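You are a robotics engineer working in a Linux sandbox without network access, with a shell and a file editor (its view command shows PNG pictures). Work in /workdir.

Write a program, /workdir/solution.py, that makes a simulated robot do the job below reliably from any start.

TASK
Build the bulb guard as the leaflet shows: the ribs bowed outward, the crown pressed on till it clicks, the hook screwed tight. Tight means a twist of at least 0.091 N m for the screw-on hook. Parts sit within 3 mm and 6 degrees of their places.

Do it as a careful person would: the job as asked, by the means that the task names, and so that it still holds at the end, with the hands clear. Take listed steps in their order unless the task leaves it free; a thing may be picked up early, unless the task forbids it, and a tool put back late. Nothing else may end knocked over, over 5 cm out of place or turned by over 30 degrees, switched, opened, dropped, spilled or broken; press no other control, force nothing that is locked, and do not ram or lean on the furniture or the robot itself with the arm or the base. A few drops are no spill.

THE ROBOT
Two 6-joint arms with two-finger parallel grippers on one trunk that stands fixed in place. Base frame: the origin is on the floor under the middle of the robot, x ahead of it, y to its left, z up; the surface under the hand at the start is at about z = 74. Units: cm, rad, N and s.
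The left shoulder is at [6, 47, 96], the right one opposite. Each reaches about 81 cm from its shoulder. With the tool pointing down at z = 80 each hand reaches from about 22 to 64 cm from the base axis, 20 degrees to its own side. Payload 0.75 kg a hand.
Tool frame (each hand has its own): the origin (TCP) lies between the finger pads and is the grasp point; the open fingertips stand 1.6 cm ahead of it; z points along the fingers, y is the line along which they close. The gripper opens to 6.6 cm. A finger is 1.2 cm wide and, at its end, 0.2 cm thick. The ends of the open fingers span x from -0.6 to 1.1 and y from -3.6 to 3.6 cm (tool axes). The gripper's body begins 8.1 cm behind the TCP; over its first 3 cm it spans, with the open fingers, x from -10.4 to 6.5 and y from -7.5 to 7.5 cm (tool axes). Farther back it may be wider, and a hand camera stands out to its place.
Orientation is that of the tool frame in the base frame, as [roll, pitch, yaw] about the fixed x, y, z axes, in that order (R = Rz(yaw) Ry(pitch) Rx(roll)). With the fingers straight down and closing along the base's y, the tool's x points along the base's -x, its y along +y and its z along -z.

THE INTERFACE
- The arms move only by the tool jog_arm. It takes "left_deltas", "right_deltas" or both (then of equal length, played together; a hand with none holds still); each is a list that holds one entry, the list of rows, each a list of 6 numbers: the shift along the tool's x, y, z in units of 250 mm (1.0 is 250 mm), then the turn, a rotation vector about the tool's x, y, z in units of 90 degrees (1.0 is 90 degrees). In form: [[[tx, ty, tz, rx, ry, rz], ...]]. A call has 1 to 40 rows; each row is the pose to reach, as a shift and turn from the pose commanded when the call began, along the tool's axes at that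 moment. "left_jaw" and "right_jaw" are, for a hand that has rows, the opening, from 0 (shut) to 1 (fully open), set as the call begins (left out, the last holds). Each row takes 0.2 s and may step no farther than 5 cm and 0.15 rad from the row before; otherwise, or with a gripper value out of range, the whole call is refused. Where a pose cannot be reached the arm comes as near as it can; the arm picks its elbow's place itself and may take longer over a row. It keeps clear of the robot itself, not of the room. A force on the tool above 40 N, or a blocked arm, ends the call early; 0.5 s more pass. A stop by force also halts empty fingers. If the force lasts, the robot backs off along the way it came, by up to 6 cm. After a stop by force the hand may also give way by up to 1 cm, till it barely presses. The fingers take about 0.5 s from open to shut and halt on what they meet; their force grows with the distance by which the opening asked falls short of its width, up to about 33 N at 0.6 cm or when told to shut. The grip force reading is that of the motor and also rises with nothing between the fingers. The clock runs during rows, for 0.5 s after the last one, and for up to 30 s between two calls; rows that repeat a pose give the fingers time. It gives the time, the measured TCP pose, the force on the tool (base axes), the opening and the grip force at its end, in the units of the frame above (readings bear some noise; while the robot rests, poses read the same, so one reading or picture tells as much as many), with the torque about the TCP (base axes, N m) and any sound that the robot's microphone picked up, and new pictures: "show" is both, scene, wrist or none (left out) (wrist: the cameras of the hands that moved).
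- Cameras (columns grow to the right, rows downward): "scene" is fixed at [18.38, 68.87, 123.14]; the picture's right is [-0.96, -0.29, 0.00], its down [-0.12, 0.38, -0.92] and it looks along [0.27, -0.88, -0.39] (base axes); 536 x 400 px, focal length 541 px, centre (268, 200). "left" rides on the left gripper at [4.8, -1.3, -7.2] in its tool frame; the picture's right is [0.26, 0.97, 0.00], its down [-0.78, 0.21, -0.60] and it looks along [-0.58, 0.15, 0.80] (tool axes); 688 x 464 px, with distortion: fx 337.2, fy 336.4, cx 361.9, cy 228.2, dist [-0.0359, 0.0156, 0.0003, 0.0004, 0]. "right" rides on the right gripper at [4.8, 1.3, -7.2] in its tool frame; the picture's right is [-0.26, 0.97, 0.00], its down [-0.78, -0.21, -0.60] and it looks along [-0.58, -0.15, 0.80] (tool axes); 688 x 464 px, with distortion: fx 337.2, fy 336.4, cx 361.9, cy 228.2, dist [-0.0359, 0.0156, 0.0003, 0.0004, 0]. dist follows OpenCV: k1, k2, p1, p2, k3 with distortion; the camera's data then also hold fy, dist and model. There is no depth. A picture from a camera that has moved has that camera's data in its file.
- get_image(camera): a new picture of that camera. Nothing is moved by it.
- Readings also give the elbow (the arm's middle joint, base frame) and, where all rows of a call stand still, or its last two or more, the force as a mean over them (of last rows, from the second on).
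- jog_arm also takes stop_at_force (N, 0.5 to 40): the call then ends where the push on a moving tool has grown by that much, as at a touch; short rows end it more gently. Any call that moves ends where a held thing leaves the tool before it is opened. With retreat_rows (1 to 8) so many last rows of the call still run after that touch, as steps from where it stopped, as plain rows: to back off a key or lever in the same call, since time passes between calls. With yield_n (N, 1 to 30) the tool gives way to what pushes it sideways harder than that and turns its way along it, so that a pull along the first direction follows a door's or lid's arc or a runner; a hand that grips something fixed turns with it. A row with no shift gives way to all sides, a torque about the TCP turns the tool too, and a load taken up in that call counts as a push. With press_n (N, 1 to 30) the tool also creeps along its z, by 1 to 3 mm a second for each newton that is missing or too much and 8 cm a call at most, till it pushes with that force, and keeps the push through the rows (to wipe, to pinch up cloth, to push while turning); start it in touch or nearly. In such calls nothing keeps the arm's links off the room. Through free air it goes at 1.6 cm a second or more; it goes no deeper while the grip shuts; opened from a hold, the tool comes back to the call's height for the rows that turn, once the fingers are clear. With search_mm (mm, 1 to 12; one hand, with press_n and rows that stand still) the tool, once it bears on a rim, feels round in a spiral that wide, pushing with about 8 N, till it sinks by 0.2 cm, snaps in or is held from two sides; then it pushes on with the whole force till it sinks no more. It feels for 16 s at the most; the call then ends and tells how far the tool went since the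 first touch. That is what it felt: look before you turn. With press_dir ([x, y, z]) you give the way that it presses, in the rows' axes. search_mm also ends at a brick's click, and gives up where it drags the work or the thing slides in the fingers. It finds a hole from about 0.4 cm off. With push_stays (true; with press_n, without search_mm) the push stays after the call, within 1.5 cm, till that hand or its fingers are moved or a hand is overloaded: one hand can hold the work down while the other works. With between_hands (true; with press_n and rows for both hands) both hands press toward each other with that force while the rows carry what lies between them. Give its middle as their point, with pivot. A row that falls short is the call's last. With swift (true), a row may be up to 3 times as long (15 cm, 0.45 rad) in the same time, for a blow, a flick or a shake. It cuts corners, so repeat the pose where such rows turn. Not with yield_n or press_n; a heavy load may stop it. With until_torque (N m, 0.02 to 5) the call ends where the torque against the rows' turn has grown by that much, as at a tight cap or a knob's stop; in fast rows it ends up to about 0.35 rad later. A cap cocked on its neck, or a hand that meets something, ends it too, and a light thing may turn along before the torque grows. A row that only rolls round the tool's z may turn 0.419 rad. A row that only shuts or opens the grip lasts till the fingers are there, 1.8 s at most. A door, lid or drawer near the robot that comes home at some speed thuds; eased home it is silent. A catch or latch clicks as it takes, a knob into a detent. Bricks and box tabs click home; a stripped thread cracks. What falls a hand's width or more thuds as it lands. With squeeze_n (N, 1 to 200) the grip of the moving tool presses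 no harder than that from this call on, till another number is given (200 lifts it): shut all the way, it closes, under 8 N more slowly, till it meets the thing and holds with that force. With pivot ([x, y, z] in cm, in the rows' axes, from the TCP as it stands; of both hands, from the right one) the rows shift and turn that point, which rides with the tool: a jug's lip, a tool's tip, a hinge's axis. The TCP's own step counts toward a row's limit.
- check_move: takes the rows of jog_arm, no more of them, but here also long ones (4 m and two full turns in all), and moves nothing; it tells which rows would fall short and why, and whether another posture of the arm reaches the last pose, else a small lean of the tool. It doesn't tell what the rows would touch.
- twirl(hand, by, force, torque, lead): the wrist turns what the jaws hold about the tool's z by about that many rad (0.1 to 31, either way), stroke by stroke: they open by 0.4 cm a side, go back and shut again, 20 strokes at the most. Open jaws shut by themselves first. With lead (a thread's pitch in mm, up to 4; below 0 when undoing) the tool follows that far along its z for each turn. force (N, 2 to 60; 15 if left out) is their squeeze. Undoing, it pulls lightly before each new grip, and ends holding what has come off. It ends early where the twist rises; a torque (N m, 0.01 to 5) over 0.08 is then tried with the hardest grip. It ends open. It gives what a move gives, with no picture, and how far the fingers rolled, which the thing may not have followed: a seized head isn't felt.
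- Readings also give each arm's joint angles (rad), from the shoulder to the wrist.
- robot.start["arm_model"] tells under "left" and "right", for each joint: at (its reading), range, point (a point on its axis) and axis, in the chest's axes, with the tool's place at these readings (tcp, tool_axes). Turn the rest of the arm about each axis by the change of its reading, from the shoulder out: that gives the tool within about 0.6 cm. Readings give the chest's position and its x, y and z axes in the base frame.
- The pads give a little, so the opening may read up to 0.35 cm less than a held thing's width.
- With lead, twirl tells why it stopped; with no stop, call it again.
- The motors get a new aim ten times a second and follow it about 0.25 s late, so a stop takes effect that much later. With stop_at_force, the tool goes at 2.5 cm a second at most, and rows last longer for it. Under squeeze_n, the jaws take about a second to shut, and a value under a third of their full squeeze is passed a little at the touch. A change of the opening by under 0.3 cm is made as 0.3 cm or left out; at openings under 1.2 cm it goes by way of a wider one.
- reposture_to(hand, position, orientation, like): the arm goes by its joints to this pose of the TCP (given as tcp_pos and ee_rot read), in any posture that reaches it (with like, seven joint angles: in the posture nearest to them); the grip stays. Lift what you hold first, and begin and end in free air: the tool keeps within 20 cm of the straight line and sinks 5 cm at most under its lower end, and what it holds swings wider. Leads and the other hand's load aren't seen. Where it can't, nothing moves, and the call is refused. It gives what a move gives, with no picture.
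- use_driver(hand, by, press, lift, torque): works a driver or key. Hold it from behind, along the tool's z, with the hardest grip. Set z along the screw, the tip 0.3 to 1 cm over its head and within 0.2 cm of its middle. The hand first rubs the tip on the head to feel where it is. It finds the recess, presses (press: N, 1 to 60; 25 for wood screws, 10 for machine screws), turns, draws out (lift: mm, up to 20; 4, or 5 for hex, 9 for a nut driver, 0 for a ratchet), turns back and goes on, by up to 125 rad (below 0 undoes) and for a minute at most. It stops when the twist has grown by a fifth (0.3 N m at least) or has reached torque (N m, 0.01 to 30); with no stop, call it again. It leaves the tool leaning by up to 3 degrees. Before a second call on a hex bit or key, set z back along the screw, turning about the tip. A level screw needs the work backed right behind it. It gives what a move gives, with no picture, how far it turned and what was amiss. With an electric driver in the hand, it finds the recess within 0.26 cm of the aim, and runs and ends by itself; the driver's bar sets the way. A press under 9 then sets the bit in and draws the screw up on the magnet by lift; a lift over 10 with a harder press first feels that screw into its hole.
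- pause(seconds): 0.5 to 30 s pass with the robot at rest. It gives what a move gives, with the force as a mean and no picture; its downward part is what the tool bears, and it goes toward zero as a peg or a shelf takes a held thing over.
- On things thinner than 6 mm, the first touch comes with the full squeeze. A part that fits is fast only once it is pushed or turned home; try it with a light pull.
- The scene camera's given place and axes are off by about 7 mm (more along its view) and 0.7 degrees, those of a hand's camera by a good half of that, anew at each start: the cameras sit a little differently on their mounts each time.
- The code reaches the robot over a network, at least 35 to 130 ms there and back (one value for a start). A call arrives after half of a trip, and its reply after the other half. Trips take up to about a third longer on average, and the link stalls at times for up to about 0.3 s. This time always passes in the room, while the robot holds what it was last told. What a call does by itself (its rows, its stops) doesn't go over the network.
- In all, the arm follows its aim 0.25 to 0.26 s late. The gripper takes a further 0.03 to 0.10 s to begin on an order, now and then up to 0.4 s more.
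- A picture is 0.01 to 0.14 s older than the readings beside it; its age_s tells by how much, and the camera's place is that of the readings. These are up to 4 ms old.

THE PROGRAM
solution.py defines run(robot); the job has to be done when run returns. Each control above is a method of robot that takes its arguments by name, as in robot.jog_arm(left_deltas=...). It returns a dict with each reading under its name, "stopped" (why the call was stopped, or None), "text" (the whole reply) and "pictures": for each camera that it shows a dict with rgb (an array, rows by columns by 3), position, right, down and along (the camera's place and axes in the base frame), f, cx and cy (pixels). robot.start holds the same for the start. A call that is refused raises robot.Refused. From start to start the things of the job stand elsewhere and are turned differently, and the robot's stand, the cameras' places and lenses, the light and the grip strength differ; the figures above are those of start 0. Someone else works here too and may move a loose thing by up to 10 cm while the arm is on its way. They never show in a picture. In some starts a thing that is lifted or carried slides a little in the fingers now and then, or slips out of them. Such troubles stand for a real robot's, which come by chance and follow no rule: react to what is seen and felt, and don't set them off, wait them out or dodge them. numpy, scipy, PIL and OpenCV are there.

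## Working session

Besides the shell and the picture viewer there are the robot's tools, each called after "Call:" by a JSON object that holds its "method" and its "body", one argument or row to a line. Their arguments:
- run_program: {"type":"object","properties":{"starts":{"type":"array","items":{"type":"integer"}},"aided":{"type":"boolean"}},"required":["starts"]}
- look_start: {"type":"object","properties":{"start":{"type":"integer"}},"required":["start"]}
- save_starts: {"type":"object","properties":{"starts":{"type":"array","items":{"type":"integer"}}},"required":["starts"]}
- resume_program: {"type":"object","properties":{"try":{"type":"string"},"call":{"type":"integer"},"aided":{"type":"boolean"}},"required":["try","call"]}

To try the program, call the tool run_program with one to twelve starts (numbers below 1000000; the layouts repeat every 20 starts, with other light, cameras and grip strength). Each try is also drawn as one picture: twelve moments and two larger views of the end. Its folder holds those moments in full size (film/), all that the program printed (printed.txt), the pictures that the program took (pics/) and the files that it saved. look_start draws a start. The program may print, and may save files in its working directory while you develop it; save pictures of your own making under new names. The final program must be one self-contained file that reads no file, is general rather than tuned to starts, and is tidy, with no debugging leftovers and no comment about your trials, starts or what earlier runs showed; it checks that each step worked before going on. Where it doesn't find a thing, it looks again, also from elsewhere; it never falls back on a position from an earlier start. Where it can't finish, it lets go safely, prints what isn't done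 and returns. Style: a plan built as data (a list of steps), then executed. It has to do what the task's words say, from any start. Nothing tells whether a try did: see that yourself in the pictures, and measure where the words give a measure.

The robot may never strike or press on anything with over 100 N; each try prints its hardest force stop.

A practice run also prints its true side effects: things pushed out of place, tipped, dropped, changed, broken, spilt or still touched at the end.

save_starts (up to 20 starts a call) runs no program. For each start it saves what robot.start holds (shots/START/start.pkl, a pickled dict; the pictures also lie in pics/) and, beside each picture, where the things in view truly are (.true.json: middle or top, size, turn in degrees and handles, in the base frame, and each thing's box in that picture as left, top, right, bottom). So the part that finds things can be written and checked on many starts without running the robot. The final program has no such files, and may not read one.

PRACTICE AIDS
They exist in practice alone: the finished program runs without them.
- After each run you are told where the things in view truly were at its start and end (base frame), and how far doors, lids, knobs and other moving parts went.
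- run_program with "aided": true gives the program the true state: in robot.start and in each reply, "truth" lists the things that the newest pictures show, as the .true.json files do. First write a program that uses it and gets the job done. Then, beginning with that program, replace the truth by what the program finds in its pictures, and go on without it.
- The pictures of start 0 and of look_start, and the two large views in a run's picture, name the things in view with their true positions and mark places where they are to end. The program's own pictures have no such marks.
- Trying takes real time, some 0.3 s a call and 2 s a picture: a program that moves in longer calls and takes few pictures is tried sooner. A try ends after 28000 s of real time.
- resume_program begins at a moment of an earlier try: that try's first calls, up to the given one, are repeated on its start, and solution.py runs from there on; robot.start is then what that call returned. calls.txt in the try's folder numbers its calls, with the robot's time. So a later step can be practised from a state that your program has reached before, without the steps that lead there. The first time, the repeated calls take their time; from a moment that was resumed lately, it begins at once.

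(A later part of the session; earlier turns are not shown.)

```bash
cd /workdir; cat src/g_job.py | head -330
```

```text
# ---------------------------------------------------------------- the job

# Heights over the collar's underside, and over the crown's.
BUSH_SEAT, RIB_SEAT, HOOP_SEAT, CROWN_SEAT, RIB_TOP = 0.4, 0.25, 7.02, 13.05, 14.05
BOSS_TOP, STUD_TOP = 2.53, 3.33
NUT_GRIP = 1.9  # the TCP's height over the hook's underside
SLOT_AZIMUTHS = (30, 90, 150, 210)  # in the order in which the left hand fills them; the right one mirrors it
PITCH = 0.14
OVER_STUD = upright((0, 0, CROWN_SEAT + STUD_TOP + NUT_GRIP + 1))
CROWN_RIM, HOOP_WALL = (3.2, 0, CROWN_SEAT + 0.62), (4.9, 0, HOOP_SEAT + 0.6)  # where fingertips go around them
JOSTLED, PINCHED = spread(0.05, yaw=0.5), spread(0.1, 0.05, 0.7, 1)
RUNNING, TIGHT = 0.11, 0.16  # N m as read at the wrist, where some of it is friction


def is_seated(offset):
    return offset[2] < 0.25


class Builder(Handler):
    def __init__(self, robot):
        super().__init__(robot)
        self.turner, self.steadier, self.rim = None, None, None

    def find_board(self):
        """Finds the jig board, and with it how each arm's readings differ from the truth."""
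        belief = self.belief
        for hand, arm in self.arms.items():
            arm.reposture(arm.joints_for(upright((30, 24 * SIDE[hand], 109))))
        before = belief.snapshot()
        for (x, y, z), hands in itertools.product([(37, 22, 107), (34, 16, 110), (41, 26, 108)], (HANDS, HANDS[::-1])):
            for hand in hands:
                arm = self.arms[hand]
                arm.follow([arm.joints_for(upright((x, y * SIDE[hand], z), 0, -20))], pace=3, opening=FULL_OPENING)
                arm.relax()
                picture = self.picture(hand)
                belief.fit([picture], without=belief.things(), rough=[([hand], 30)])
                if hand == hands[0]:
                    stances = [shift(z=76) @ about("z", yaw) for yaw in range(-15, 16, 3)]
                    grid = np.arange(30, 62.0), np.arange(-25, 26.0)
                    belief.put("board", None, belief.scan(picture, PROBES["board"], None, stances, *grid)[0][1],
                               spread(4, 1, 0, 5))
                    belief.put("holders", "board", np.eye(4), spread())
                    for name, spot in zip(RIBS, HOLDERS):
                        self.haunts[name] = {"board": shift(*spot) @ about("y", 3.2)}
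                        belief.put(name, "board", self.haunts[name]["board"], spread(0.03, 0.02, 1, 1))
                if agreement(belief.fit([picture], rough=[(belief.things(), 50)])) < 0.7:
                    belief.restore(before)
                    break
            else:
                return
        raise Trouble("the jig board was not found")

    def survey(self):
        belief = self.belief
        if "board" not in belief.things():
            self.find_board()
        for hand, y in (("left", 12), ("right", -12), ("left", 22), ("right", -22)):
            if self.view(hand, apply(belief.where("board"), (0, y, 0)), 34):
                self.look(hand)
                for name in LOOSE:
                    if name not in belief.things():
                        self.spot(name)
                self.rest(hand)
            if hand == "right" and not belief.missing:
                return
        self.recover()

    def in_the_way(self, site):
        return [name for name, distance in KEEP_AWAY.items() if self.belief.parent[name] == "board"
                and np.linalg.norm(self.belief.where(name, "board")[:2, 3] - site[:2, 3]) < distance]

    def move_collar(self, reach):
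        """Stands the collar, with all that is on it, at the site that leaves the hands the most reach."""
        board, here = self.belief.where("board"), self.belief.where("collar", "board")[:2, 3]

        def worth(site):
            return reach(board @ site) - 0.6 * len(self.in_the_way(site)) - 0.02 * np.linalg.norm(site[:2, 3] - here)

        if not self.holder("collar"):
            self.site = max((shift(x, y) for x in np.arange(-11.4, 0.1) for y in np.arange(-20, 20.1, 0.25)), key=worth)
            for name in sorted(self.in_the_way(self.site) + [arm.load for arm in self.arms.values() if arm.load],
                               key=lambda name: not self.holder(name)):
                if self.holder(name) or name in self.in_the_way(self.site):
                    self.park(name)
        self.put_down("collar", self.take("collar", turned(board @ self.site @ about("z", 30), 60))[1])
        self.restlessness["collar"] = JOSTLED

    def set_collar(self):
        """Stands the collar where both hands reach their slots from straight above."""
        def reach(place):
            slots = [arm.spare(place @ about("z", SIDE[hand] * azimuth) @ shift(SLOT_RADIUS, 0, 3.2) @ RIB_GRIP)
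                     for hand, arm in self.arms.items() for azimuth in SLOT_AZIMUTHS[:3]]
            return min(*slots, self.arms["right"].spare(place @ OVER_STUD) + 0.3, 2.5)

        self.move_collar(reach)

    def set_guard(self):
        """Moves the guard if the hand that is to turn the hook hardly reaches over it."""
        belief = self.belief
        hand = self.holder("hook") or max(HANDS, key=lambda hand: SIDE[hand] * belief.where("hook")[1, 3])

        def reach(place):
            return min(self.arms[hand].spare(place @ OVER_STUD), self.arms[OTHER[hand]].spare(place @ OVER_STUD) + 8, 3)

        if self.holder("collar") or reach(belief.where("collar")) < (0.3 if self.holder("hook") else 1.3):
            self.move_collar(reach)

    def is_fitted(self, name):
        return self.belief.parent[name] == "collar"

    def seat_for(self, name, onto, seats, most_lean=90):
        """Fetches a part; returns the hand and the seat, of those on the other thing, that suits its grip."""
        goals = [self.belief.where(onto) @ seat for seat in seats]
        hand, goal = self.fetch(name, goals, most_lean)
        return hand, next(seat for seat, other in zip(seats, goals) if other is goal)

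    def set_bush(self):
        if self.is_fitted("bush"):
            return
        _, seat = self.seat_for("bush", "collar", turned(shift(z=BUSH_SEAT), 30))
        self.bring("bush", "collar", seat, (3.0, 1.9))
        if not self.sink("bush", "collar", seat, COLLAR_TOP - BUSH_SEAT, range(10), is_seated):
            raise Trouble("the bush did not go into the collar")
        self.let_go("bush", "collar", seat, spread(0.03, 0.03, 0.3), 5.4)

    def seat_of(self, rib):
        return about("z", 60 * round(heading(self.belief.where(rib, "collar")) / 60)) @ shift(SLOT_RADIUS, 0, RIB_SEAT)

    def free_slot(self, hand):
        """The seat in the next empty slot on this hand's side."""
        taken = [heading(self.seat_of(rib)) for rib in RIBS if self.is_fitted(rib)]
        for azimuth in SLOT_AZIMUTHS + (270, 330):
            turn = 60 * round((SIDE[hand] * azimuth - heading(self.belief.where("collar"))) / 60)
            if all(abs(wrapped(turn - other)) > 30 for other in taken):
                return about("z", turn) @ shift(SLOT_RADIUS, 0, RIB_SEAT)

    def next_rib(self, loose):
        """The rib that is in hand; else one that has fallen, once it can be got at; else the next in its holder."""
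        for name in sorted(loose, key=lambda name: (not self.holder(name), not self.has_fallen(name))):
            with contextlib.suppress(NoGrip):
                if self.has_fallen(name):
                    self.pick_up_lying(name)
                return name
        raise Trouble("a fallen rib lies where no hand gets at it")

    def set_rib(self, count):
        belief, loose = self.belief, [name for name in RIBS if not self.is_fitted(name)]
        if len(RIBS) - len(loose) >= count:
            return
        name = self.next_rib(loose)
        if self.is_held_across(name):
            self.hand_over(name)
        seat = self.free_slot(self.holder(name) or max(HANDS, key=lambda hand: SIDE[hand] * belief.where(name)[1, 3]))
        hand, _ = self.take(name, [belief.where("collar") @ seat])
        arm, near_stops = self.arms[hand], itertools.count(1)

        def has_bottomed(offset):
            """A rib is home where it is seen to be, or once it has stopped three times just over its seat."""
            return is_seated(offset) or (offset[2] < 0.5 and next(near_stops) >= 3)

        for attempts in np.split(np.arange(24), 3):
            # Against plain wood the camera sees exactly where the rib's foot hangs.
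            hanging = self.free_spot(name, [hand], 16) @ about("z", heading(belief.where(name, "board"))) @ shift(z=3)
            self.travel(hand, hanging @ belief.where(hand, name))
            belief.loosen(name, spread(0.05, 0.1, 1, 0.3))
            self.check(name, "board", ())
            if attempts[0] or np.linalg.norm((belief.where(hand, name) - RIB_GRIP)[:3, 3]) > 0.7:
                self.feel_foot(name)
            self.bring(name, "collar", seat, (3.0, 2.1))
            if self.sink(name, "collar", seat, COLLAR_TOP - RIB_SEAT, attempts, has_bottomed, coax=3):
                self.draw_collar_back(name, seat)
                return self.let_go(name, "collar", seat @ about("y", 2.7), spread(0.03, 0.03, 1.5, 1.5), 1.9)
            arm.move(shift(z=1.8) @ arm.tool, pace=0.7)
        raise Trouble(f"the {name} did not go into its slot")

    def feel_foot(self, rib):
        """Touches a hanging rib down on the board, to learn how far it has slid in the fingers."""
        belief, arm = self.belief, self.arms[self.holder(rib)]
        arm.move(shift(z=1.2 - belief.where(rib, "board")[2, 3]) @ arm.tool, pace=0.5)
        stalled = False
        for _ in range(10):
            foot = apply(arm.tool, arm.point)
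            arm.nudge(foot - (0, 0, 0.8 if stalled else 0.4), pace=0.2, free=False)
            was_stalled, stalled = stalled, apply(arm.tool, arm.point)[2] > foot[2] - 0.12
            debug("feel", foot[2] - apply(arm.tool, arm.point)[2], belief.where(rib, "board")[2, 3])  # DEBUG
            if was_stalled and stalled:
                break
        self.check(rib, "board", ())
        debug("felt", belief.where(rib, "board")[2, 3], belief.where(arm.hand, rib)[:3, 3] - RIB_GRIP[:3, 3], show=True)  # DEBUG
        belief.loosen(rib, spread(0.05, 0.5, 1, 0.3))
        belief.touches(rib, "board")
        arm.move(shift(z=3) @ arm.tool, pace=0.7)
        self.check(rib, "board", ())

    def draw_collar_back(self, rib, seat):
        """Slides the collar back to its site by the rib that the hand still holds in it."""
        belief, arm = self.belief, self.arms[self.holder(rib)]
        stray = np.r_[(belief.where("board") @ self.site - belief.where("collar"))[:2, 3], 0]
        if 0.8 < np.linalg.norm(stray) < 3:
            arm.move(shift(*stray) @ arm.tool, pace=0.3, free=False)
            belief.put("collar", "board", flat(belief.where(rib, "board") @ inverse(seat)), spread(0.2, yaw=2))
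            arm.nudge((belief.where("collar") @ seat)[:3, 3] - (0, 0, 0.1), pace=0.2, free=False)
            self.check(rib, "collar", ())
            debug("drawn", stray, belief.where(rib, "collar")[:3, 3] - seat[:3, 3], (belief.where("board") @ self.site - belief.where("collar"))[:2, 3])  # DEBUG
            if np.linalg.norm((belief.where(rib, "collar") - seat)[:2, 3]) > 0.55:
                raise Trouble(f"the collar did not follow the {rib}")

    def set_hoop(self):
        belief = self.belief
        if self.is_fitted("hoop"):
            return
        hand, over = self.seat_for("hoop", "collar", turned(shift(z=RIB_TOP - 0.8) @ about("z", 30), 60))
        x, y = (over @ belief.where(hand, "hoop"))[:2, 3]
        seat = about("z", heading(over) - wrapped(np.arctan2(y, x) / DEG - 30, 60)) @ shift(z=HOOP_SEAT)
        self.bring("hoop", "collar", seat, np.array([RIB_TOP + 1.5, 12.2, 10.8, 10.0]) - HOOP_SEAT)
        for name in RIBS:
            belief.put(name, "collar", self.seat_of(name) @ about("y", 0.7), spread(0.03, 0.03, 1.5, 1.5))
        self.let_go("hoop", "collar", seat, spread(0.1, 0.15, 1.5), 1.0)

    def lean_of(self, rib):
        """How far a fitted rib leans outward, in degrees."""
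        return untwist(inverse(self.seat_of(rib)) @ self.belief.local[rib])[4] / DEG

    def gap_at(self, rib):
        """How far the hoop stands off a fitted rib."""
        return apply(self.belief.where("hoop", rib), (0, 0, 0.7))[0] + 5.55 - 2.42

    def raise_hoop(self, rib):
        """Frees a rib whose ledge is caught inside the hoop, by raising the hoop a little with the next rib."""
        belief = self.belief
        beside = [other for other in RIBS if 30 < abs(heading(belief.where(other, rib))) < 90]
        _, hand, other = max((self.best_grip(hand, other, GRASP["rib"].grips, [belief.where(other)])[0], hand, other)
                             for hand in HANDS for other in beside)
        arm = self.arms[hand]
        self.rest(OTHER[hand])
        self.close_on(hand, other, RIB_GRIP)
        low = apply(arm.tool, TIP)
        for height in (0.55, 0.0):
            arm.settle(low + (0, 0, height), 0.18, 4)
            debug("raise", hand, other, apply(arm.tool, TIP) - low, show=True)  # DEBUG
        arm.nudge(low - (0, 0, 0.2), pace=0.2, free=False)
        arm.grip(1.9)
        arm.move(shift(z=4) @ arm.tool, 2 * LEAN, pace=0.7)
        return arm

    def spread_ribs(self, arm, rib):
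        """Pushes this rib and the opposite one out against the hoop, by opening the fingers between their tips."""
        belief = self.belief
        grip = min((about("z", heading(self.seat_of(rib))) @ pinch((0, 0, RIB_TOP - 0.75), yaw) for yaw in (90, -90)),
                   key=lambda grip: abs(arm.chain.solve(belief.where("collar") @ grip, arm.angles)[0][5]))
        self.travel(arm.hand, shift(z=2.5) @ belief.where("collar") @ grip, 3.5)
        for _ in range(2):
            self.look(arm.hand)
            arm.move(belief.where("collar") @ grip, pace=0.7)
            arm.settle(apply(belief.where("collar") @ grip, TIP), 0.07)
        debug("spread", apply(inverse(belief.where("collar") @ grip) @ arm.tool, TIP) - TIP, show=True)  # DEBUG
        for opening in (4.6, 5.0, 5.35, 5.7, 3.5):
            arm.grip(opening)
        arm.move(shift(z=2.5) @ arm.tool, 2 * LEAN, pace=0.7)

    def true_ribs(self):
        """Sets right any rib that the hoop has left leaning in."""
        belief, arm = self.belief, self.upper_first()[-1]
        for _ in range(7):
            self.view(arm.hand, apply(belief.where("collar"), (0, 0, 10)), 21, steeps=(75, 65, 55, 45))
            self.look(arm.hand)
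            caught, leaning = max(RIBS, key=self.gap_at), min(RIBS, key=self.lean_of)
            debug("leans", np.array([self.lean_of(rib) for rib in RIBS]), "gaps", np.array([self.gap_at(rib) for rib in RIBS]), belief.local["hoop"][:3, 3], show=self.lean_of(leaning) < -0.8 or _)  # DEBUG
            if self.gap_at(caught) > 0.46:
                arm = self.raise_hoop(caught)
            elif self.lean_of(leaning) < -0.8:
                self.spread_ribs(arm, leaning)
            else:
                return
            for name in RIBS:
                belief.loosen(name, spread(tip=1.5, yaw=1))
            belief.loosen("hoop", spread(0.15, 0.05, 1))
            belief.loosen("collar", 2 * JOSTLED)

    def watch(self, hand, height):
        """Turns a free hand's camera on the guard at this height."""
        if not self.view(hand, apply(self.belief.where("collar"), (0, 0, height)), 25, steeps=(20, 30, 10, 40, 50)):
            raise Trouble(f"the {hand} camera cannot see the guard")

    def set_crown(self):
        belief = self.belief
        if self.clicked:
            return
        hand, seat = self.seat_for("crown", "collar", turned(shift(z=CROWN_SEAT), 30))
        arm, cameras = self.arms[hand], [OTHER[hand]]

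        def rib_tops():
            return np.mean([apply(inverse(seat) @ belief.local[rib], (0.48, 0, 13.8))[:2] for rib in RIBS], 0)

        self.bring("crown", "collar", seat, (2.6,))
        self.watch(OTHER[hand], RIB_TOP - 3)
        self.restlessness.update({rib: spread(tip=0.4) for rib in RIBS})
        self.bring("crown", "collar", seat, (2.5, 1.8), cameras)
        self.heard = ""
        if not self.sink("crown", "collar", seat, RIB_TOP - CROWN_SEAT, range(8),
                         lambda offset: offset[2] < 0.45 and np.linalg.norm(offset[:2]) < 0.35, rib_tops, cameras):
            raise Trouble("the crown did not go over the ribs' tips")
        for force in (6, 12, 12, 18, 18):
            for _ in range(3):
                if "snap" not in self.heard and np.linalg.norm(belief.where("crown", "collar")[:2, 3]) > 0.12:
                    arm.settle(apply(belief.where("collar"), (0, 0, CROWN_SEAT + 0.25)), 0.08)
                    self.check("crown", "collar", cameras)
                    debug("crown centred", belief.where("crown", "collar")[:3, 3] - seat[:3, 3], untwist(inverse(seat) @ belief.where("crown", "collar"))[3:] / DEG)  # DEBUG
            arm.push(force)
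            debug("crown press", force, self.heard, belief.where("crown", "collar")[:3, 3] - seat[:3, 3])  # DEBUG
            if "snap" in self.heard:
                break
        else:
            raise Trouble("the crown did not click")
        self.clicked = True
        for rib in RIBS:
            belief.put(rib, "collar", self.seat_of(rib), spread(0.03, 0.03, 0.5, 1))
            self.restlessness.pop(rib)
        belief.loosen("collar", 3 * JOSTLED)
        self.let_go("crown", "collar", seat, spread(0.05, 0.05, 0.3), 4.0)

    def way_in(self, hand, at, slants, part, toward=(0, 0)):
        """The worth and pose, in the collar's frame, of the best grip on a part from the side and between two ribs."""
        arm, room, guard = self.arms[hand], self.obstacles(hand, [part]), self.belief.where("collar")

        def worth(grip):
            tools = [guard @ grip @ shift(z=back) for back in (0, -5)]
            angles = [arm.joints_for(tool) for tool in tools]
            if any(q is None for q in angles):
                return -np.inf
```

```bash
cd /workdir; cat src/g_job.py | tail -n +331; cat src/h_plan.py
```

```text
            return (min(*map(arm.room, angles), 2) + min(*map(room.for_body, tools), 3)
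                    + 2 * min(room.for_fingers(tools[0], 2.8), 1) - 0.3 * abs(angles[0][3])
                    + apply(grip, TIP)[:2] @ toward)

        ways = [about("z", gap) @ shift(*at) @ about("z", askew) @ about("y", -slant) @ about("x", side)
                @ pinch((0, 0, 0), 0, -90) for gap in range(30, 360, 60)
                for askew in (0, 12, -12, 24, -24) for slant in slants for side in (90, -90)]
        return max(((worth(grip), grip) for grip in ways), key=lambda way: way[0])

    def come_in(self, hand, grip):
        """Brings a hand's open fingers in to this grip, looking on the way."""
        belief = self.belief
        self.travel(hand, belief.where("collar") @ grip @ shift(z=-5), 2.8)
        for back in (2, 0):
            if not self.look(*HANDS).get("collar", False):
                self.lose("collar", "is not where it was")
            self.arms[hand].move(belief.where("collar") @ grip @ shift(z=-back), pace=1.0)

    def reach_rim(self, hand):
        self.rest(hand)
        _, self.rim = self.way_in(hand, CROWN_RIM, (0,), "crown")
        self.come_in(hand, self.rim)
        self.restlessness["collar"] = PINCHED

    def pinch_rim(self, hand):
        arm = self.arms[hand]
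        self.look(*HANDS)
        arm.settle(apply(self.belief.where("collar") @ self.rim, TIP), 0.12)
        arm.grip(0.0, rows=5)
        self.steadier = hand
        self.check_rim()

    def check_rim(self):
        if not 0.9 < self.arms[self.steadier].opening < 1.4:
            self.belief.loosen("collar", NUDGED)
            self.let_rim_go(levelled=False)
            raise Trouble("the steadying hand does not have the crown's rim")

    def level_guard(self, within):
        """Moves the hand on the crown's rim till the guard stands flat, to so many degrees."""
        belief, hand = self.belief, self.steadier
        for _ in range(5):
            standing = flat(belief.where("collar", "board"))
            debug("level", untwist(inverse(standing) @ belief.where("collar", "board")) / spread(1, 1, 1, 1), belief.local["hoop"][:2, 3], "call", self.n)  # DEBUG
            if tilt(belief.where("collar", "board")) < within:
                return
            self.arms[hand].move(belief.where("board") @ standing @ belief.where(hand, "collar"), pace=0.15, free=False)
            belief.put("collar", "board", standing, spread(0.25, 0.1, 1.5, 1.5))
            self.look(*HANDS)

    def let_rim_go(self, levelled=True):
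        """Opens the steadying hand on a guard that stands flat: one that dropped back would toss its hoop."""
        try:
            if levelled:
                self.look(*HANDS)
                self.level_guard(0.6)
        finally:
            self.arms[self.steadier].grip(3.2)
            self.steadier = None

    def back_off(self, arm):
        if arm.hand == self.steadier:
            self.let_rim_go()
        super().back_off(arm)

    def has_bitten(self, arm):
        """Lifts the hook a little; says whether the guard hangs from it."""
        belief, hand = self.belief, arm.hand
        self.let_rim_go(levelled=False)
        self.look(*HANDS)
        standing, held = belief.where("collar", "board"), belief.where("collar", hand)
        low, gap = belief.where("hook")[:3, 3], belief.where("hook", "crown")[2, 3]
        arm.settle(low + [0, 0, 0.65], 0.2)
        rise = belief.where("hook")[2, 3] - low[2]
        self.pictures = [self.picture(camera) for camera in HANDS]
        seen = self.which("collar", "board", [standing, belief.where(hand, "board") @ held], spread(0.15, 0.15, 1, 1))
        debug("pull", seen, rise, gap, belief.where("hook", "crown")[2, 3], show=True)  # DEBUG
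        if seen is None or belief.where("hook", "crown")[2, 3] - gap > rise / 2:
            return False
        arm.settle(low, 0.15)
        belief.put("collar", "board", flat(standing), spread(0.2, 0.1, 1, 2))
        return True

    def straighten_hook(self, hand):
        """Sets a hook down again that does not lie along the axis about which the hand rolls."""
        held = self.belief.where("hook", hand)
        if np.linalg.norm(held[:2, 3] - (0.1, 0)) > 0.3 or tilt(held) < 175:
            debug("askew", held[:3, 3], tilt(held), show=True)  # DEBUG
            self.recover()
            self.rest(OTHER[hand])
            self.park("hook")
            raise Trouble("the hook sat askew in the fingers")

    def start_hook(self):
        """Sets the hook on the steadied crown's stud and turns it till the thread bites."""
        belief = self.belief
        self.set_guard()
        if not self.holder("hook"):
            self.find("hook")
            debug("hook yaw", heading(belief.where("hook", "board")))  # DEBUG
        hand, seat = self.seat_for("hook", "crown", turned(shift(z=STUD_TOP - 1.5), 30), most_lean=0)
        arm = self.arms[hand]
        self.straighten_hook(hand)
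        angles = arm.chain.solve(belief.where("crown") @ seat @ belief.where(hand, "hook"), arm.angles)[0]
        seat = seat @ shift(z=1.5) @ about("z", (angles @ arm.chain.roll + 2.6) / DEG)
        self.bring("hook", "crown", seat, (1.8,))
        self.reach_rim(OTHER[hand])
        for _ in range(4):
            self.pinch_rim(OTHER[hand])
            self.bring("hook", "crown", seat, (0.9,), [OTHER[hand]])
            self.straighten_hook(hand)
            self.sink("hook", "crown", seat, 0.0, range(3),
                      lambda offset: offset[2] < 0.15 and np.linalg.norm(offset[:2]) < 0.2, cameras=[OTHER[hand]])
            stroke = min(5.2, 2.9 - arm.rolled)
            arm.screw(stroke, force=4)
            self.look(*HANDS)
            debug("rolled", (inverse(seat) @ belief.where("hook", "crown"))[:3, 3], tilt(belief.where("hook", "crown")), self.heard)  # DEBUG
            if self.has_bitten(arm):
                self.turner = hand
                self.restlessness.pop("hook")
                return self.note_hook(STUD_TOP - PITCH / 2, belief.where("hook", hand))
            arm.roll(-stroke, 0.3)
        raise Trouble("the hook's thread did not bite")

    def note_hook(self, height, held):
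        turn = about("z", heading(self.belief.where(self.turner, "crown") @ held))
        self.belief.put("hook", "crown", shift(z=height) @ turn, spread(0.02, 0.1, 0.3, 8))

    def turn_hook(self, arm):
        """Rolls the hand to the end of its stroke; says whether the hook came tight on the way.

        It turns quickly while the twist is low, and by small steps once that rises.
        """
        twists = []
        while arm.rolled < 2.9:
            twists.append(arm.inch(0.08))
            if twists[-1] > TIGHT and np.maximum(np.subtract(twists, RUNNING), 0).sum() > 0.32:
                debug("twists", np.array(twists), show=True)  # DEBUG
                return True
            if len(twists) > 1 and max(twists[-2:]) < RUNNING:
                debug("twists", np.array(twists), arm.rolled)  # DEBUG
                if arm.rolled > 2.1 or not arm.roll(2.2 - arm.rolled, 0.1, until_torque=0.1):
                    break
                twists = []
        return False

    def regrip_hook(self, arm, height):
        """Opens the fingers, rolls them back and shuts them again on the nut, which stands at this height."""
        belief = self.belief
        arm.grip(5.0)
        arm.roll(-np.pi, 0.4)
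        self.look(arm.hand)
        self.level_guard(2.0)
        nut = apply(belief.where("crown"), (0, 0, height + NUT_GRIP - PITCH / 4))
        goal = upright(nut, heading(arm.tool) + 180)
        debug("regrip", untwist(inverse(arm.tool) @ goal) / spread(1, 1, 1, 1))  # DEBUG
        if tilt(inverse(goal) @ arm.tool) > 1.0:
            arm.move(goal, pace=0.5)
        arm.settle(nut + arm.tool[:3, :3] @ TIP, 0.15)
        arm.grip(0.0, rows=4)

    def tighten_hook(self):
        """Runs the hook down by half turns while the other hand steadies the crown."""
        belief, hand = self.belief, self.turner
        arm, grasp = self.arms[hand], GRASP["hook"]
        if arm.opening > grasp.widest:
            self.close_on(hand, "hook", max((grip for grip, lean in grasp.grips if not lean),
                                            key=lambda grip: (belief.where("hook", hand) @ grip)[0, 0]))
            self.reach_rim(OTHER[hand])
        self.pinch_rim(OTHER[hand])
        height = belief.local["hook"][2, 3]
        for _ in range(18):
            self.check_rim()
            if arm.rolled > 1.0:
                self.regrip_hook(arm, height)
                height = max(height - PITCH / 2, BOSS_TOP)
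            if not self.opening_suits(hand, "hook"):
                raise Trouble("the fingers have lost the hook's nut")
            held = belief.where("hook", hand)
            if self.turn_hook(arm):
                debug("strokes", _, arm.opening, show=True)  # DEBUG
                arm.relax()
                belief.loosen("collar", spread(0.3, 0.1, 1.5, 8))
                return self.note_hook(BOSS_TOP, held)
            self.note_hook(height, held)
        raise Trouble("the hook did not come tight")

    def release(self, arm):
        """Opens a hand, over a free place if it carries a part, and takes it clear."""
        if arm.load:
            self.shed(arm.load)
        if arm.hand == self.steadier:
            self.let_rim_go()
        else:
            arm.grip(arm.opening + 2.5)
        if self.obstacles(arm.hand).clearance(arm.tool, arm.opening) < 2.5:
            arm.move(arm.tool @ shift(z=-5.5), 5 * LEAN, pace=1.0)

    def withdraw(self):
        arms = self.upper_first()
        for arm in arms:
            self.release(arm)
        for arm in arms:
            self.rest(arm.hand)

    def give_up(self):
        """Lets go of everything as gently as it still can be done."""
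        for arm in self.upper_first() if "board" in self.belief.things() else ():
            try:
                self.back_off(arm)
                self.release(arm)
                self.rest(arm.hand)
            except (Trouble, self.robot.Refused) as trouble:
                print(f"the {arm.hand} hand could not be taken clear: {trouble}")

    def lift_hoop(self, rib):
        """Lets a rib under the crown fall back outward, by raising the hoop near it on one fingertip."""
        belief = self.belief
        ways = {hand: self.way_in(hand, HOOP_WALL, (15, 25), "hoop", self.seat_of(rib)[:2, 0] / 2) for hand in HANDS}
        hand = max(HANDS, key=lambda hand: ways[hand][0])
        arm, grip = self.arms[hand], ways[hand][1]
        self.come_in(hand, grip)
        self.look(hand)
        for height in (0, 0.7, 1.25, 0.6, 0):
            arm.settle(apply(belief.where("collar") @ grip, TIP) + (0, 0, height), 0.15)
            debug("lift", hand, height, apply(belief.where(hand, "collar"), TIP), apply(grip, TIP), "rib at", heading(self.seat_of(rib)), show=height > 1)  # DEBUG
        arm.move(arm.tool @ shift(z=-5), 2 * LEAN, pace=1.0)
        self.rest(hand)

    def inspect(self):
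        """Looks from both sides whether the guard stands on the board with every part in its place."""
        belief, shown = self.belief, set()
        belief.put("collar", "board", flat(belief.local["collar"]), spread(0.3, yaw=3))
        self.restlessness["collar"] = JOSTLED
        belief.put("hoop", "collar", shift(z=HOOP_SEAT), spread(0.1, 0.1, 1))
        for rib in RIBS:
            belief.put(rib, "collar", self.seat_of(rib), spread(0.03, 0.03, 1.5, 1.5))
        for hand in HANDS:
            if self.view(hand, apply(belief.where("collar"), (0, 0, 9)), 26, steeps=(35, 45, 25, 55)):
                shown |= {name for name, right in self.look(hand).items() if right}
                debug("inspect", {n: round(float(v[0]), 2) for n, v in self.seen.items()}, belief.local["hook"][2, 3])  # DEBUG
                self.rest(hand)
        leaning = min(RIBS, key=self.lean_of)
        debug("leans", np.array([self.lean_of(rib) for rib in RIBS]), belief.local["hoop"][:3, 3], tilt(belief.local["hoop"]), show=True)  # DEBUG
        if self.lean_of(leaning) < -1.5:
            self.lift_hoop(leaning)
            raise Trouble(f"the {leaning} leaned in")
        if not shown >= set(belief.family("collar")):
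            raise Trouble("not seen in place: " + ", ".join(sorted(set(belief.family("collar")) - shown)))
# ---------------------------------------------------------------- the plan

PLAN = [
    ("find the jig board and the parts", Builder.survey),
    ("stand the collar within reach of both hands", Builder.set_collar),
    ("seat the bush in the collar", Builder.set_bush),
    *[(f"stand rib {count} of 6 in a slot, bowed outward", Builder.set_rib, count) for count in range(1, 7)],
    ("lower the hoop over the ribs", Builder.set_hoop),
    ("stand the ribs out against the hoop", Builder.true_ribs),
    ("press the crown on till it clicks", Builder.set_crown),
    ("start the hook on the crown's stud", Builder.start_hook),
    ("screw the hook tight", Builder.tighten_hook),
    ("take the hands clear", Builder.withdraw),
    ("look the finished guard over", Builder.inspect),
]
TRIES = 6


def carry_out(builder, text, action, *arguments):
    """Does one step of the plan, recovering and trying again where it goes wrong."""
    for attempt in range(TRIES):
        try:
            if attempt:
                builder.recover()
            action(builder, *arguments)
            return True
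        except Exception as trouble:  # a refused call or a failed fit must not leave a part in the air either
            print(f"{text}: {trouble}")
            if not isinstance(trouble, Trouble): import traceback, sys; traceback.print_exc(file=sys.stdout)  # DEBUG
    return False


def run(robot):
    builder = Builder(robot)
    for number, step in enumerate(PLAN):
        if not carry_out(builder, *step):
            builder.give_up()
            print("Not done: " + "; ".join(text for text, *_ in PLAN[number:]))
            return
    print("The bulb guard is built.")
```

```bash
cd /workdir; cat src/e_cell.py; cat runs/071_start241/printed.txt; echo ----; cat runs/071_start243/printed.txt; tail -25 runs/071_start241/calls.txt | cut -c1-220
```

```text
# ---------------------------------------------------------------- the robot in its cell

def debug(*a, show=False):  # DEBUG
    text = " ".join(str(np.round(x, 2)) if isinstance(x, (float, np.ndarray)) else str(x) for x in a)  # DEBUG
    open("debug.txt", "a").write(text + "\n")  # DEBUG
    if show: print(text)  # DEBUG

FOUND, ABSENT = 0.6, 0.45  # shares of a thing's outline
NUDGED, TUMBLED = spread(0.6, yaw=6), spread(0.6, 0.6, 6, 6)
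SLIDING = np.array([0.15, 0.06, 0.45, 3 * DEG, 4 * DEG, 4 * DEG])
TURNS = {"collar": range(0, 360, 20), "hook": range(0, 360, 30)}
LEAFLET = np.array(list(itertools.product([0], np.arange(-36, 37, 2.0), np.arange(0, 29, 2.0))))
LEAFLET[:, 0] = 18.5 + 0.4 * LEAFLET[:, 2]
STAND = np.vstack([list(itertools.product([12, 15, 18], np.arange(-40, 41, 2.0), [78, 81, 83.5]))]
                  + [circle(11.5, z, 30) + (6, y, 0) for y in (47, -47) for z in range(84, 101, 4)])
HAND_BOXES = np.array([[[-4.0, -7.5, -16], [4.0, 7.5, -8.1]], [[-10.4, -3.5, -16], [6.5, 3.5, -8.1]],
                       [[3.0, -3.3, -10], [6.8, 3.3, -6.5]], [[-4.0, -4.0, -24], [4.0, 4.0, -16]]])
HAND_CLOUD = np.vstack([list(itertools.product(*np.linspace(low, high, 6).T)) for low, high in HAND_BOXES]
                       + [finger_mesh(FULL_OPENING).cloud[::6]])
LEVERS = np.array([40, 40, 30, 15, 20, 5])
DETOURS = [((0, 0, 0), ())] + sorted(
    (((out * np.cos(a), out * np.sin(a), up), stations) for up in (0, 3, 7, 12, 18) for out in (0, 4, 8, 14)
     for a in np.arange(8 if out else 1) * np.pi / 4 for stations in ((0.5,), (0, 1), (0,), (1,))
     if up or out), key=lambda detour: np.linalg.norm(np.multiply(detour[0], (1.5, 1.5, 1))))


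def agreement(seen, names=None):
    """How well these things, by default all but the fingers, were found on the whole."""
    names = set(seen) - set(HANDS) if names is None else set(seen) & set(names)
    shares = np.array([(seen[name][0], np.sqrt(seen[name][1])) for name in names])
    return np.average(shares[:, 0], weights=shares[:, 1]) if names else 0.0


def length(seen, names):
    return sum(seen[name][1] for name in names if name in seen)


class Obstacles:
    def __init__(self, points, floor, load):
        self.points, self.floor, self.load = points, floor, load
        self.tree = cKDTree(points)

    def for_body(self, tool):
        points = apply(inverse(tool), self.points)[:, None]
        outside = np.maximum(np.maximum(HAND_BOXES[:, 0] - points, points - HAND_BOXES[:, 1]), 0)
        return min(np.sqrt((outside**2).sum(2).min()), apply(tool, HAND_CLOUD[:648])[:, 2].min() - self.floor)

    def for_fingers(self, tool, opening):
        x, y, z = apply(inverse(tool), self.points).T
        back, across = np.clip(TIP[2] - z, 0, 7), np.abs(y) - opening / 2
        outside = [np.maximum(-0.14 - 0.355 * back - x, x - 0.86 - 0.196 * back),
                   np.maximum(0.08 * back - across, across - 0.2 - 0.42 * back), np.maximum(z - TIP[2], -8.1 - z)]
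        return np.linalg.norm(np.maximum(outside, 0), axis=0).min()

    def clearance(self, tool, opening):
        load = apply(tool, np.vstack([self.load, TIP]))
        return min(self.for_body(tool), self.for_fingers(tool, opening), self.tree.query(load)[0].min(),
                   load[:, 2].min() - self.floor)


class Cell:
    def __init__(self, robot):
        self.robot, start = robot, robot.start
        self.belief = Belief({hand: Chain(start["arm_model"][hand], start["chest position"]) for hand in HANDS})
        self.read(start)
        self.arms = {hand: Arm(self, hand) for hand in HANDS}
        self.mounts, self.restlessness, self.pictures, self.heard = {}, {}, [], ""
        for hand in HANDS:
            camera = Picture(start["pictures"][hand], hand + " camera")
            self.mounts[hand] = inverse(self.belief.where(hand)) @ camera.read
            self.belief.put(hand + " camera", hand, self.mounts[hand], spread(0.3, 0.4, 0.4, 0.4))

    def read(self, reply):
        for hand, chain in self.belief.chains.items():
            tool = pose(Rotation.from_euler("xyz", reply[hand + "_ee_rot"]).as_matrix(), reply[hand + "_tcp_pos"])
            self.belief.moved(hand, chain.solve(tool, np.array(reply[hand + "_joint angles"])[JOINTS])[0])
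            self.belief.opening[hand] = reply[hand + "_grip_width"]

    def call(self, control, **arguments):
        reply = getattr(self.robot, control)(**arguments)
        self.heard += str(reply.get("heard") or "")
        if "left_tcp_pos" in reply:
            self.read(reply)
        return reply

    def picture(self, camera):
        picture = Picture(self.call("get_image", camera=camera)["pictures"][camera], camera + " camera")
        if camera in HANDS:
            tool = picture.read @ inverse(self.mounts[camera])
            self.belief.moved(camera, self.belief.chains[camera].solve(tool, self.belief.angles[camera])[0])
        return picture

    def holder(self, name):
        return self.belief.parent[name] if self.belief.parent[name] in HANDS else None

    def look(self, *cameras):
        """Updates the belief from new pictures; returns for each thing in view whether it is as believed."""
        for arm in self.arms.values():
            arm.relax()
        self.pictures = [self.picture(camera) for camera in cameras]
        belief = self.belief
        for name in belief.things():
            belief.loosen(name, self.restlessness.get(name, spread()))
        before = belief.snapshot()
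        seen = belief.fit(self.pictures)
        if agreement(seen) < 0.8:
            plain = belief.snapshot()
            belief.restore(before)
            again = belief.fit(self.pictures, rough=[(belief.family("board"), 40)])
            if agreement(again) > agreement(seen):
                seen = again
            else:
                belief.restore(plain)
        astray = [name for name, (share, count) in seen.items() if share < FOUND and count >= 12]
        if astray:
            belief.restore(before)
            seen.update(belief.fit(self.pictures, without=astray))
        for root in sorted({belief.root(name) for name in astray} - {"board", "holders", *HANDS}):
            if agreement(seen, belief.family(root)) < 0.7:
                seen.update(self.trace(root, seen))
        for name in astray:
            if kind(name) == "rib" and belief.parent[name] == "collar" and seen[name][0] < FOUND:
                seen.update(self.trace(name, seen))
        self.seen = seen  # DEBUG
        return {name: agreement(seen, belief.family(name)) > ABSENT
                for name in belief.things() if length(seen, belief.family(name)) >= 12}

    def guesses(self, name):
        """Where a part may have got to, each with its doubt and the pixels to search; and in which pictures."""
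        local, hand = self.belief.local[name], self.holder(name)
        own = [picture for picture in self.pictures if kind(picture.camera) == hand]
        if own:
            slid = shift(*-TIP) @ shift(z=0.3) @ local
            turns = (0, 8, -8, 18, -18, 28, -28, 40, -40) if name == "hook" else (0,)
            return [(shift(*TIP) @ about("y", tip) @ slid @ about("z", turn), SLIDING, 26)
                    for tip in (0, 8, -8, 17, -17, 27, -27) for turn in turns], own
        if kind(name) == "rib" and not hand and tilt(local) < 20:
            return [(local @ about("y", tip), spread(0.03, 0.03, 2, 2), 4) for tip in (0, 3, -3, 6, -6)], self.pictures
        sigma = TUMBLED if hand or tilt(local) > 5 else NUDGED + 2 * self.restlessness.get(name, spread())
        return [(local @ about("z", turn), scale * sigma, span) for turn in ((0, 20, -20) if name in TURNS else (0,))
                for scale, span in ((0.4, 10), (1, 24), (2, 50))], self.pictures

    def trace(self, name, seen):
        """Looks for a part near where it was believed: nudged where it stands, or slid in the fingers."""
        belief = self.belief
        before, family, (guesses, pictures) = belief.snapshot(), belief.family(name), self.guesses(name)
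        least, best = max(FOUND, agreement(seen, family)) + 0.1, (0, {}, before)
        local = belief.local[name]  # DEBUG
        for guess, sigma, span in guesses:
            belief.local[name] = guess
            belief.loosen(name, sigma)
            seen = belief.fit(pictures, rough=[(family, span)])
            share, count = agreement(seen, family), length(seen, family)
            if share > least and count >= 12 and share * count > best[0]:
                best = (share * count, {other: seen[other] for other in family if other in seen}, belief.snapshot())
            belief.restore(before)
            if agreement(best[1]) > 0.85:
                break
        belief.restore(best[2])
        debug("trace", name, self.holder(name), bool(best[1]), round(agreement(best[1]), 2), round(best[0]), untwist(inverse(local) @ belief.local[name]) / spread(1, 1, 1, 1), "call", self.n, show=bool(self.holder(name)))  # DEBUG
        return best[1]

    def which(self, name, parent, poses, sigma, least=FOUND, span=None):
        """Which of these poses the newest pictures show a part in, if any; the belief then holds it."""
        belief = self.belief
        before = belief.snapshot()
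        best = (least, None, before)
        for number, local in enumerate(poses):
            belief.put(name, parent, local, sigma)
            family = belief.family(name)
            seen = belief.fit(self.pictures, rough=[(family, span)] if span else ())
            share = agreement(seen, family)
            if share > best[0] and length(seen, family) >= belief.unhidden(self.pictures[0], name) / 2:
                best = (share, number, belief.snapshot())
            belief.restore(before)
        belief.restore(best[2])
        return best[1]

    def spot(self, name, propped=False):
        """Searches the newest picture for a part that stands on the board, flat or also propped up."""
        belief, picture = self.belief, self.pictures[0]
        grid = [np.arange(0.8 - half, half - 0.8, 0.4) for half in BOARD_HALF]
        belief.missing.add(name)
        top = next((part for part in ("crown", "hoop") if part in belief.local and belief.root(part) == name), name)
        raised = shift(z=belief.where(top, name)[2, 3]) if top != name else np.eye(4)
        for score, place in belief.scan(picture, PROBES[top], "board", [raised], *grid):
            poses = [place @ inverse(raised) @ about("z", turn) for turn in TURNS.get(name, [0])]
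            for sigma in ([spread(0.5, yaw=15 * (name in TURNS))] + [2 * TUMBLED] * propped) * bool(score > 0.4):
                if self.which(name, "board", poses, sigma, 0.8, 10) is not None:
                    return True
        return False

    def obstacles(self, hand, ignore=()):
        belief = self.belief
        names = [name for name in belief.things() if name != "board" and name not in ignore]
        held = [name for name in names if belief.rides_on(name, hand)]
        points = [apply(belief.where(name), MESHES[kind(name)].cloud) for name in names if name not in held]
        points += [apply(belief.where("board"), LEAFLET), STAND]
        points += [apply(belief.where(other), HAND_CLOUD) for other in HANDS if other not in (hand, *ignore)]
        load = [apply(belief.where(name, hand), MESHES[kind(name)].cloud[::2]) for name in held]
        return Obstacles(np.vstack(points), belief.where("board")[2, 3], np.vstack(load + [np.zeros((0, 3))]))

    def travel(self, hand, goal, opening=None, pace=2.5):
        """Takes a hand through free air, around whatever stands in the way."""
        arm, room = self.arms[hand], self.obstacles(hand)
        start, end = arm.angles, arm.joints_for(goal, lean=LEAN)
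        if end is None:
            raise Trouble(f"the {hand} arm cannot reach {np.round(goal[:3, 3])}")
        width = max(arm.opening, opening or 0)
        tight = np.array([0.85 * room.clearance(arm.tool_at(q), width) for q in (start, end)])
        best = (0.0, None)
        for offset, stations in DETOURS:
            guesses = [start + t * (end - start) for t in stations]
            way = [start] + [arm.joints_for(shift(*offset) @ arm.tool_at(q), q, 4 * LEAN) for q in guesses] + [end]
            if any(q is None for q in way):
                continue
            share = np.inf
            for q in np.vstack([np.linspace(a, b, int(np.abs(b - a) @ LEVERS) + 2)[1:] for a, b in zip(way, way[1:])]):
                wanted = np.clip((tight + 0.2 * np.abs(q - [start, end]) @ LEVERS).min(), 0.05, 2.5)
                share = min(share, room.clearance(arm.tool_at(q), width) / wanted)
                if share <= best[0]:
                    break
            else:
                best = (share, way[1:])
            if best[0] >= 1:
                break
        if best[0] < 0.5:
            raise Trouble(f"the {hand} hand has no free way to {np.round(goal[:3, 3])}")
        return arm.follow(best[1], pace=pace, opening=opening)
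lower the hoop over the ribs: the hoop is not where it was
take the hands clear: the left arm cannot reach [44.  8. 88.]
take the hands clear: the left arm cannot reach [43.  7. 88.]
take the hands clear: the left arm cannot reach [43.  7. 88.]
take the hands clear: the left arm cannot reach [43.  7. 88.]
take the hands clear: the left arm cannot reach [43.  7. 88.]
take the hands clear: the left arm cannot reach [43.  7. 88.]
the left hand could not be taken clear: the left arm cannot reach [43.  7. 88.]
Not done: take the hands clear; look the finished guard over
----
screw the hook tight: the left arm cannot reach [38. -2. 93.]
screw the hook tight: the right arm cannot reach [43. -8. 89.]
screw the hook tight: the right arm cannot reach [43. -8. 89.]
screw the hook tight: the right arm cannot reach [43. -8. 89.]
screw the hook tight: the right arm cannot reach [43. -8. 89.]
screw the hook tight: the right arm cannot reach [43. -8. 89.]
the right hand could not be taken clear: the right arm cannot reach [43. -8. 89.]
Not done: screw the hook tight; take the hands clear; look the finished guard over
743 1457.5 s get_image
744 1467.1 s jog_arm
745 1467.9 s jog_arm
746 1468.0 s get_image
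747 1468.2 s get_image
748 1470.7 s jog_arm
749 1471.5 s jog_arm
750 1471.6 s get_image
751 1471.8 s get_image
752 1474.4 s jog_arm
753 1475.7 s jog_arm
754 1476.9 s jog_arm
755 1478.5 s jog_arm
756 1479.8 s jog_arm
757 1481.0 s jog_arm
758 1482.2 s jog_arm
759 1483.5 s jog_arm
760 1484.8 s jog_arm
761 1486.1 s jog_arm
762 1487.3 s jog_arm
763 1488.5 s jog_arm
764 1489.8 s jog_arm
765 1491.0 s jog_arm
766 1497.8 s jog_arm
767 1499.0 s jog_arm
```

```bash
cd /workdir; cat my/t231.py; cat dev2.py | head -80; ls runs/071_start241 runs/071_start241/pics | tail -30; sed -n 1,120p src/a_geometry.py
```

```text
import sys; sys.path.insert(0,'/workdir')
from dev2 import *
import time
def worker(path):
    w=replay(path); w.belief=w.post
    w.arms={}
    for h in HANDS:
        a=Arm.__new__(Arm); a.cell=w; a.belief=w.belief; a.hand=h; a.chain=w.belief.chains[h]; w.arms[h]=a
    w.clicked=False; w.site=shift(*w.belief.where('collar','board')[:2,3])
    return w
if __name__=='__main__':
 for path in sys.argv[1:]:
  w=worker(path); b=w.belief
  print(fmt(b.where('rib 4','board')), fmt(b.where('collar','board')), fmt(b.where('hook','board')))
  name='rib 4'
  for pts in [(2.2,0,8.1),(0,0,1.5),(2.2,0,9.0)]:
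   for h in ['right']:
    arm=w.arms[h]; room=w.obstacles(h,[name,OTHER[h]]); here=b.where(name)
    for turn in range(0,360,90):
      for slant in (60,75,90,105,120):
        for yaw in (0,180):
            g=shift(*pts)@about('z',turn)@about('y',slant)@pinch((0,0,-0.25),yaw); t=here@g
            if t[2,2]>-0.5: continue
            body=min(room.for_body(shift(z=z)@t) for z in (0,3)); f=room.for_fingers(t,2.4)
            q=arm.joints_for(shift(z=2.5)@t,lean=LEAN)
            print(pts,h,turn,slant,yaw,'body %.2f f %.2f spare %.1f down %.2f'%(body,f,arm.spare(t),t[2,2]),q is not None)
import sys,pickle,os,json
from dbg import *
import core
np.set_printoptions(precision=2,suppress=True,linewidth=200)
START=pickle.load(open('/workdir/shots/2/start.pkl','rb'))
def make(base):
  class Dev(base):
    n=0; keep=True; verbose=True
    def call(s,control,**a):
        s.n+=1
        r=base.call(s,control,**a)
        if control=='get_image': s.raw=getattr(s,'raw',[])[-1:]+[(a['camera'],r['pictures'][a['camera']])]
        if r.get('truth'): s.truth=r['truth']
        extra={k:v for k,v in r.items() if not k.startswith(('left_','right_','chest')) and k not in('stopped','text','time','pictures','taken','truth') and 'joints allow' not in k}
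        extra={k:v for k,v in extra.items() if not k.startswith('stopped')}
        if extra or r['stopped']: print('   call',s.n,control,str(r['stopped']).replace('; the commanded pose is now the measured one','; c=m')[:200],str(extra)[:300])
        return r
    def picture(s,c):
        p=base.picture(s,c); s.pre=pickle.dumps(s.belief); return p
    def look(s,*c,**k):
        s.raw=[]
        r=base.look(s,*c,**k)
        if s.keep:
            pickle.dump((s.pre,s.raw,s.restlessness,s.belief),open('l%04d.pkl'%s.n,'wb'))
            for p in s.pictures: cv2.imwrite('o%04d_%s.jpg'%(s.n,p.camera[0]),overlay(s.belief,p,2))
        if s.verbose>1 and min([v[0] for v in s.seen.values() if v[1]>=12]+[1])<0.6: print('look',s.n,c,' '.join('%s:%.0f/%d'%(n.replace(' ',''),v[0]*100,v[1]) for n,v in s.seen.items() if v[0]<0.6 and v[1]>=12))
        open('looks.txt','a').write('%d %s %s\n'%(s.n,c,' '.join('%s:%.0f/%d'%(n.replace(' ',''),v[0]*100,v[1]) for n,v in s.seen.items())))
        return r
    def mark(s,tag):
        s.call('pause',seconds=0.5)
        robot,pics=s.robot,s.pictures; s.robot=None; s.pictures=[]; s.raw=[]
        d=dict(s.__dict__); arms=d.pop('arms'); d['arms']={h:{k:v for k,v in a.__dict__.items() if k!='cell'} for h,a in arms.items()}
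        pickle.dump(d,open('mark_%s.pkl'%tag,'wb')); s.robot=robot; s.pictures=pics
        print('M%s@%d'%(tag,s.n),end=' ')
    @classmethod
    def resume(cls,robot,path):
        s=cls.__new__(cls); d=pickle.load(open(path,'rb')); arms=d.pop('arms'); s.__dict__.update(d); s.robot=robot; s.arms={}
        for h,v in arms.items():
            a=Arm.__new__(Arm); a.__dict__.update(v); a.cell=s; s.arms[h]=a
        s.heard=''; s.__dict__.setdefault('steadier',None)
        for h in HANDS: s.belief.chains[h].__init__(START['arm_model'][h],START['chest position']) if not hasattr(s.belief.chains[h],'roll') else None
        s.read(robot.start); return s
    def true(s,*names):
        s.call('get_image',camera='scene')
        for t in s.truth['things'] if isinstance(s.truth,dict) else s.truth:
            if any(n in t['name'] for n in names): print('  true',t['name'],t['centre'],t['yaw'],t['tilt'],t['foot_top_z'])
  return Dev

def replay(path,base=None):
    """a worker that stands just before a logged look"""
    pre,raw,rest,post=pickle.load(open(path,'rb'))
    base=base or Builder
    w=base.__new__(base); w.belief=pickle.loads(pre); w.restlessness=rest; w.post=post; w.cams=[c for c,_ in raw]
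    pics={c:Picture(p,c+' camera') for c,p in raw}; w.picture=lambda c:pics[c]; w.pictures=list(pics.values())
    return w
736_right.json
736_right.png
745_right.json
745_right.png
754_right.json
754_right.png
764_right.json
764_right.png
767_left.json
767_left.png
768_right.json
768_right.png
777_right.json
777_right.png
791_left.json
791_left.png
792_right.json
792_right.png
796_left.json
796_left.png
797_right.json
797_right.png
800_left.json
800_left.png
801_right.json
801_right.png
804_left.json
804_left.png
805_right.json
805_right.png
"""Builds the bulb guard with two arms, guided by the hand cameras.

Models of the parts are fitted to the edges in each picture. One Kalman filter holds the parts' poses together with
the errors of the arms and cameras, and every step of PLAN is checked against it before the next one begins.
"""
import contextlib
import itertools
from collections import namedtuple

import cv2
import numpy as np
from scipy.spatial import cKDTree
from scipy.spatial.transform import Rotation

# ---------------------------------------------------------------- poses (cm, rad)

DEG = np.pi / 180
DOWN = np.diag([-1.0, 1.0, -1.0])


def skew(w):
    return np.array([[0, -w[2], w[1]], [w[2], 0, -w[0]], [-w[1], w[0], 0]], float)


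def rotation(w):
    angle, k = np.linalg.norm(w), skew(w)
    if angle < 1e-9:
        return np.eye(3) + k
    return np.eye(3) + np.sin(angle) / angle * k + (1 - np.cos(angle)) / angle**2 * k @ k


def pose(turn=None, at=(0, 0, 0)):
    m = np.eye(4)
    m[:3, 3] = at
    if turn is not None:
        m[:3, :3] = turn
    return m


def shift(x=0.0, y=0.0, z=0.0):
    return pose(None, (x, y, z))


def about(axis, degrees):
    return pose(rotation(np.eye(3)["xyz".index(axis)] * degrees * DEG))


def inverse(m):
    return pose(m[:3, :3].T, -m[:3, :3].T @ m[:3, 3])


def twist(x):
    return pose(rotation(x[3:]), x[:3])


def untwist(m):
    return np.r_[m[:3, 3], Rotation.from_matrix(m[:3, :3]).as_rotvec()]


def adjoint(m):
    turn = m[:3, :3]
    return np.block([[turn, skew(m[:3, 3]) @ turn], [np.zeros((3, 3)), turn]])


def apply(m, points):
    return np.asarray(points, float) @ m[:3, :3].T + m[:3, 3]


def squared_up(axes):
    u, _, v = np.linalg.svd(np.array(axes, float).T)
    return u @ v


def between(a, b, t):
    step = untwist(inverse(a) @ b)
    return a @ twist(step * t)


def heading(m):
    return np.arctan2(m[1, 0], m[0, 0]) / DEG


def tilt(m):
    return np.arccos(np.clip(m[2, 2], -1, 1)) / DEG


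def wrapped(degrees, period=360):
    return (degrees + period / 2) % period - period / 2


def spread(xy=0.0, z=0.0, tip=0.0, yaw=0.0):
    """Standard deviations of a pose, from cm and degrees."""
    return np.array([xy, xy, z, tip * DEG, tip * DEG, yaw * DEG])


# ---------------------------------------------------------------- shapes of the parts

WOOD, BLOCK, ORANGE, GREY, BLACK, FINGER, HOLE, INK, ROOM = range(9)


class Mesh:
    """Quad surfaces, each a grid of rings with one paint, and flat marks drawn on them."""

    def __init__(self, surfaces, marks=(), floor=False):
        verts, faces, paint, edges = [], [], [], []
        for grid, colour in surfaces:
            rows, cols = grid.shape[:2]
            i, j = [a.ravel() for a in np.indices((rows - 1, cols))]
            k = (j + 1) % cols
            quads = np.c_[i * cols + j, i * cols + k, (i + 1) * cols + k, (i + 1) * cols + j]
            quads += sum(map(len, verts))
            face = i * cols + j + len(paint)
            edges.append(np.c_[quads[:, 1], quads[:, 2], face, face - j + k])
            edges.append(np.c_[quads[:, 2], quads[:, 3], face, face + cols][i < rows - 2])
            verts.append(grid.reshape(-1, 3))
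            faces.append(quads)
            paint += [colour] * len(quads)
        self.verts, self.faces, self.edges = np.vstack(verts), np.vstack(faces), np.vstack(edges)
        self.paint, self.floor = np.array(paint), floor
        corners = self.verts[self.faces]
```

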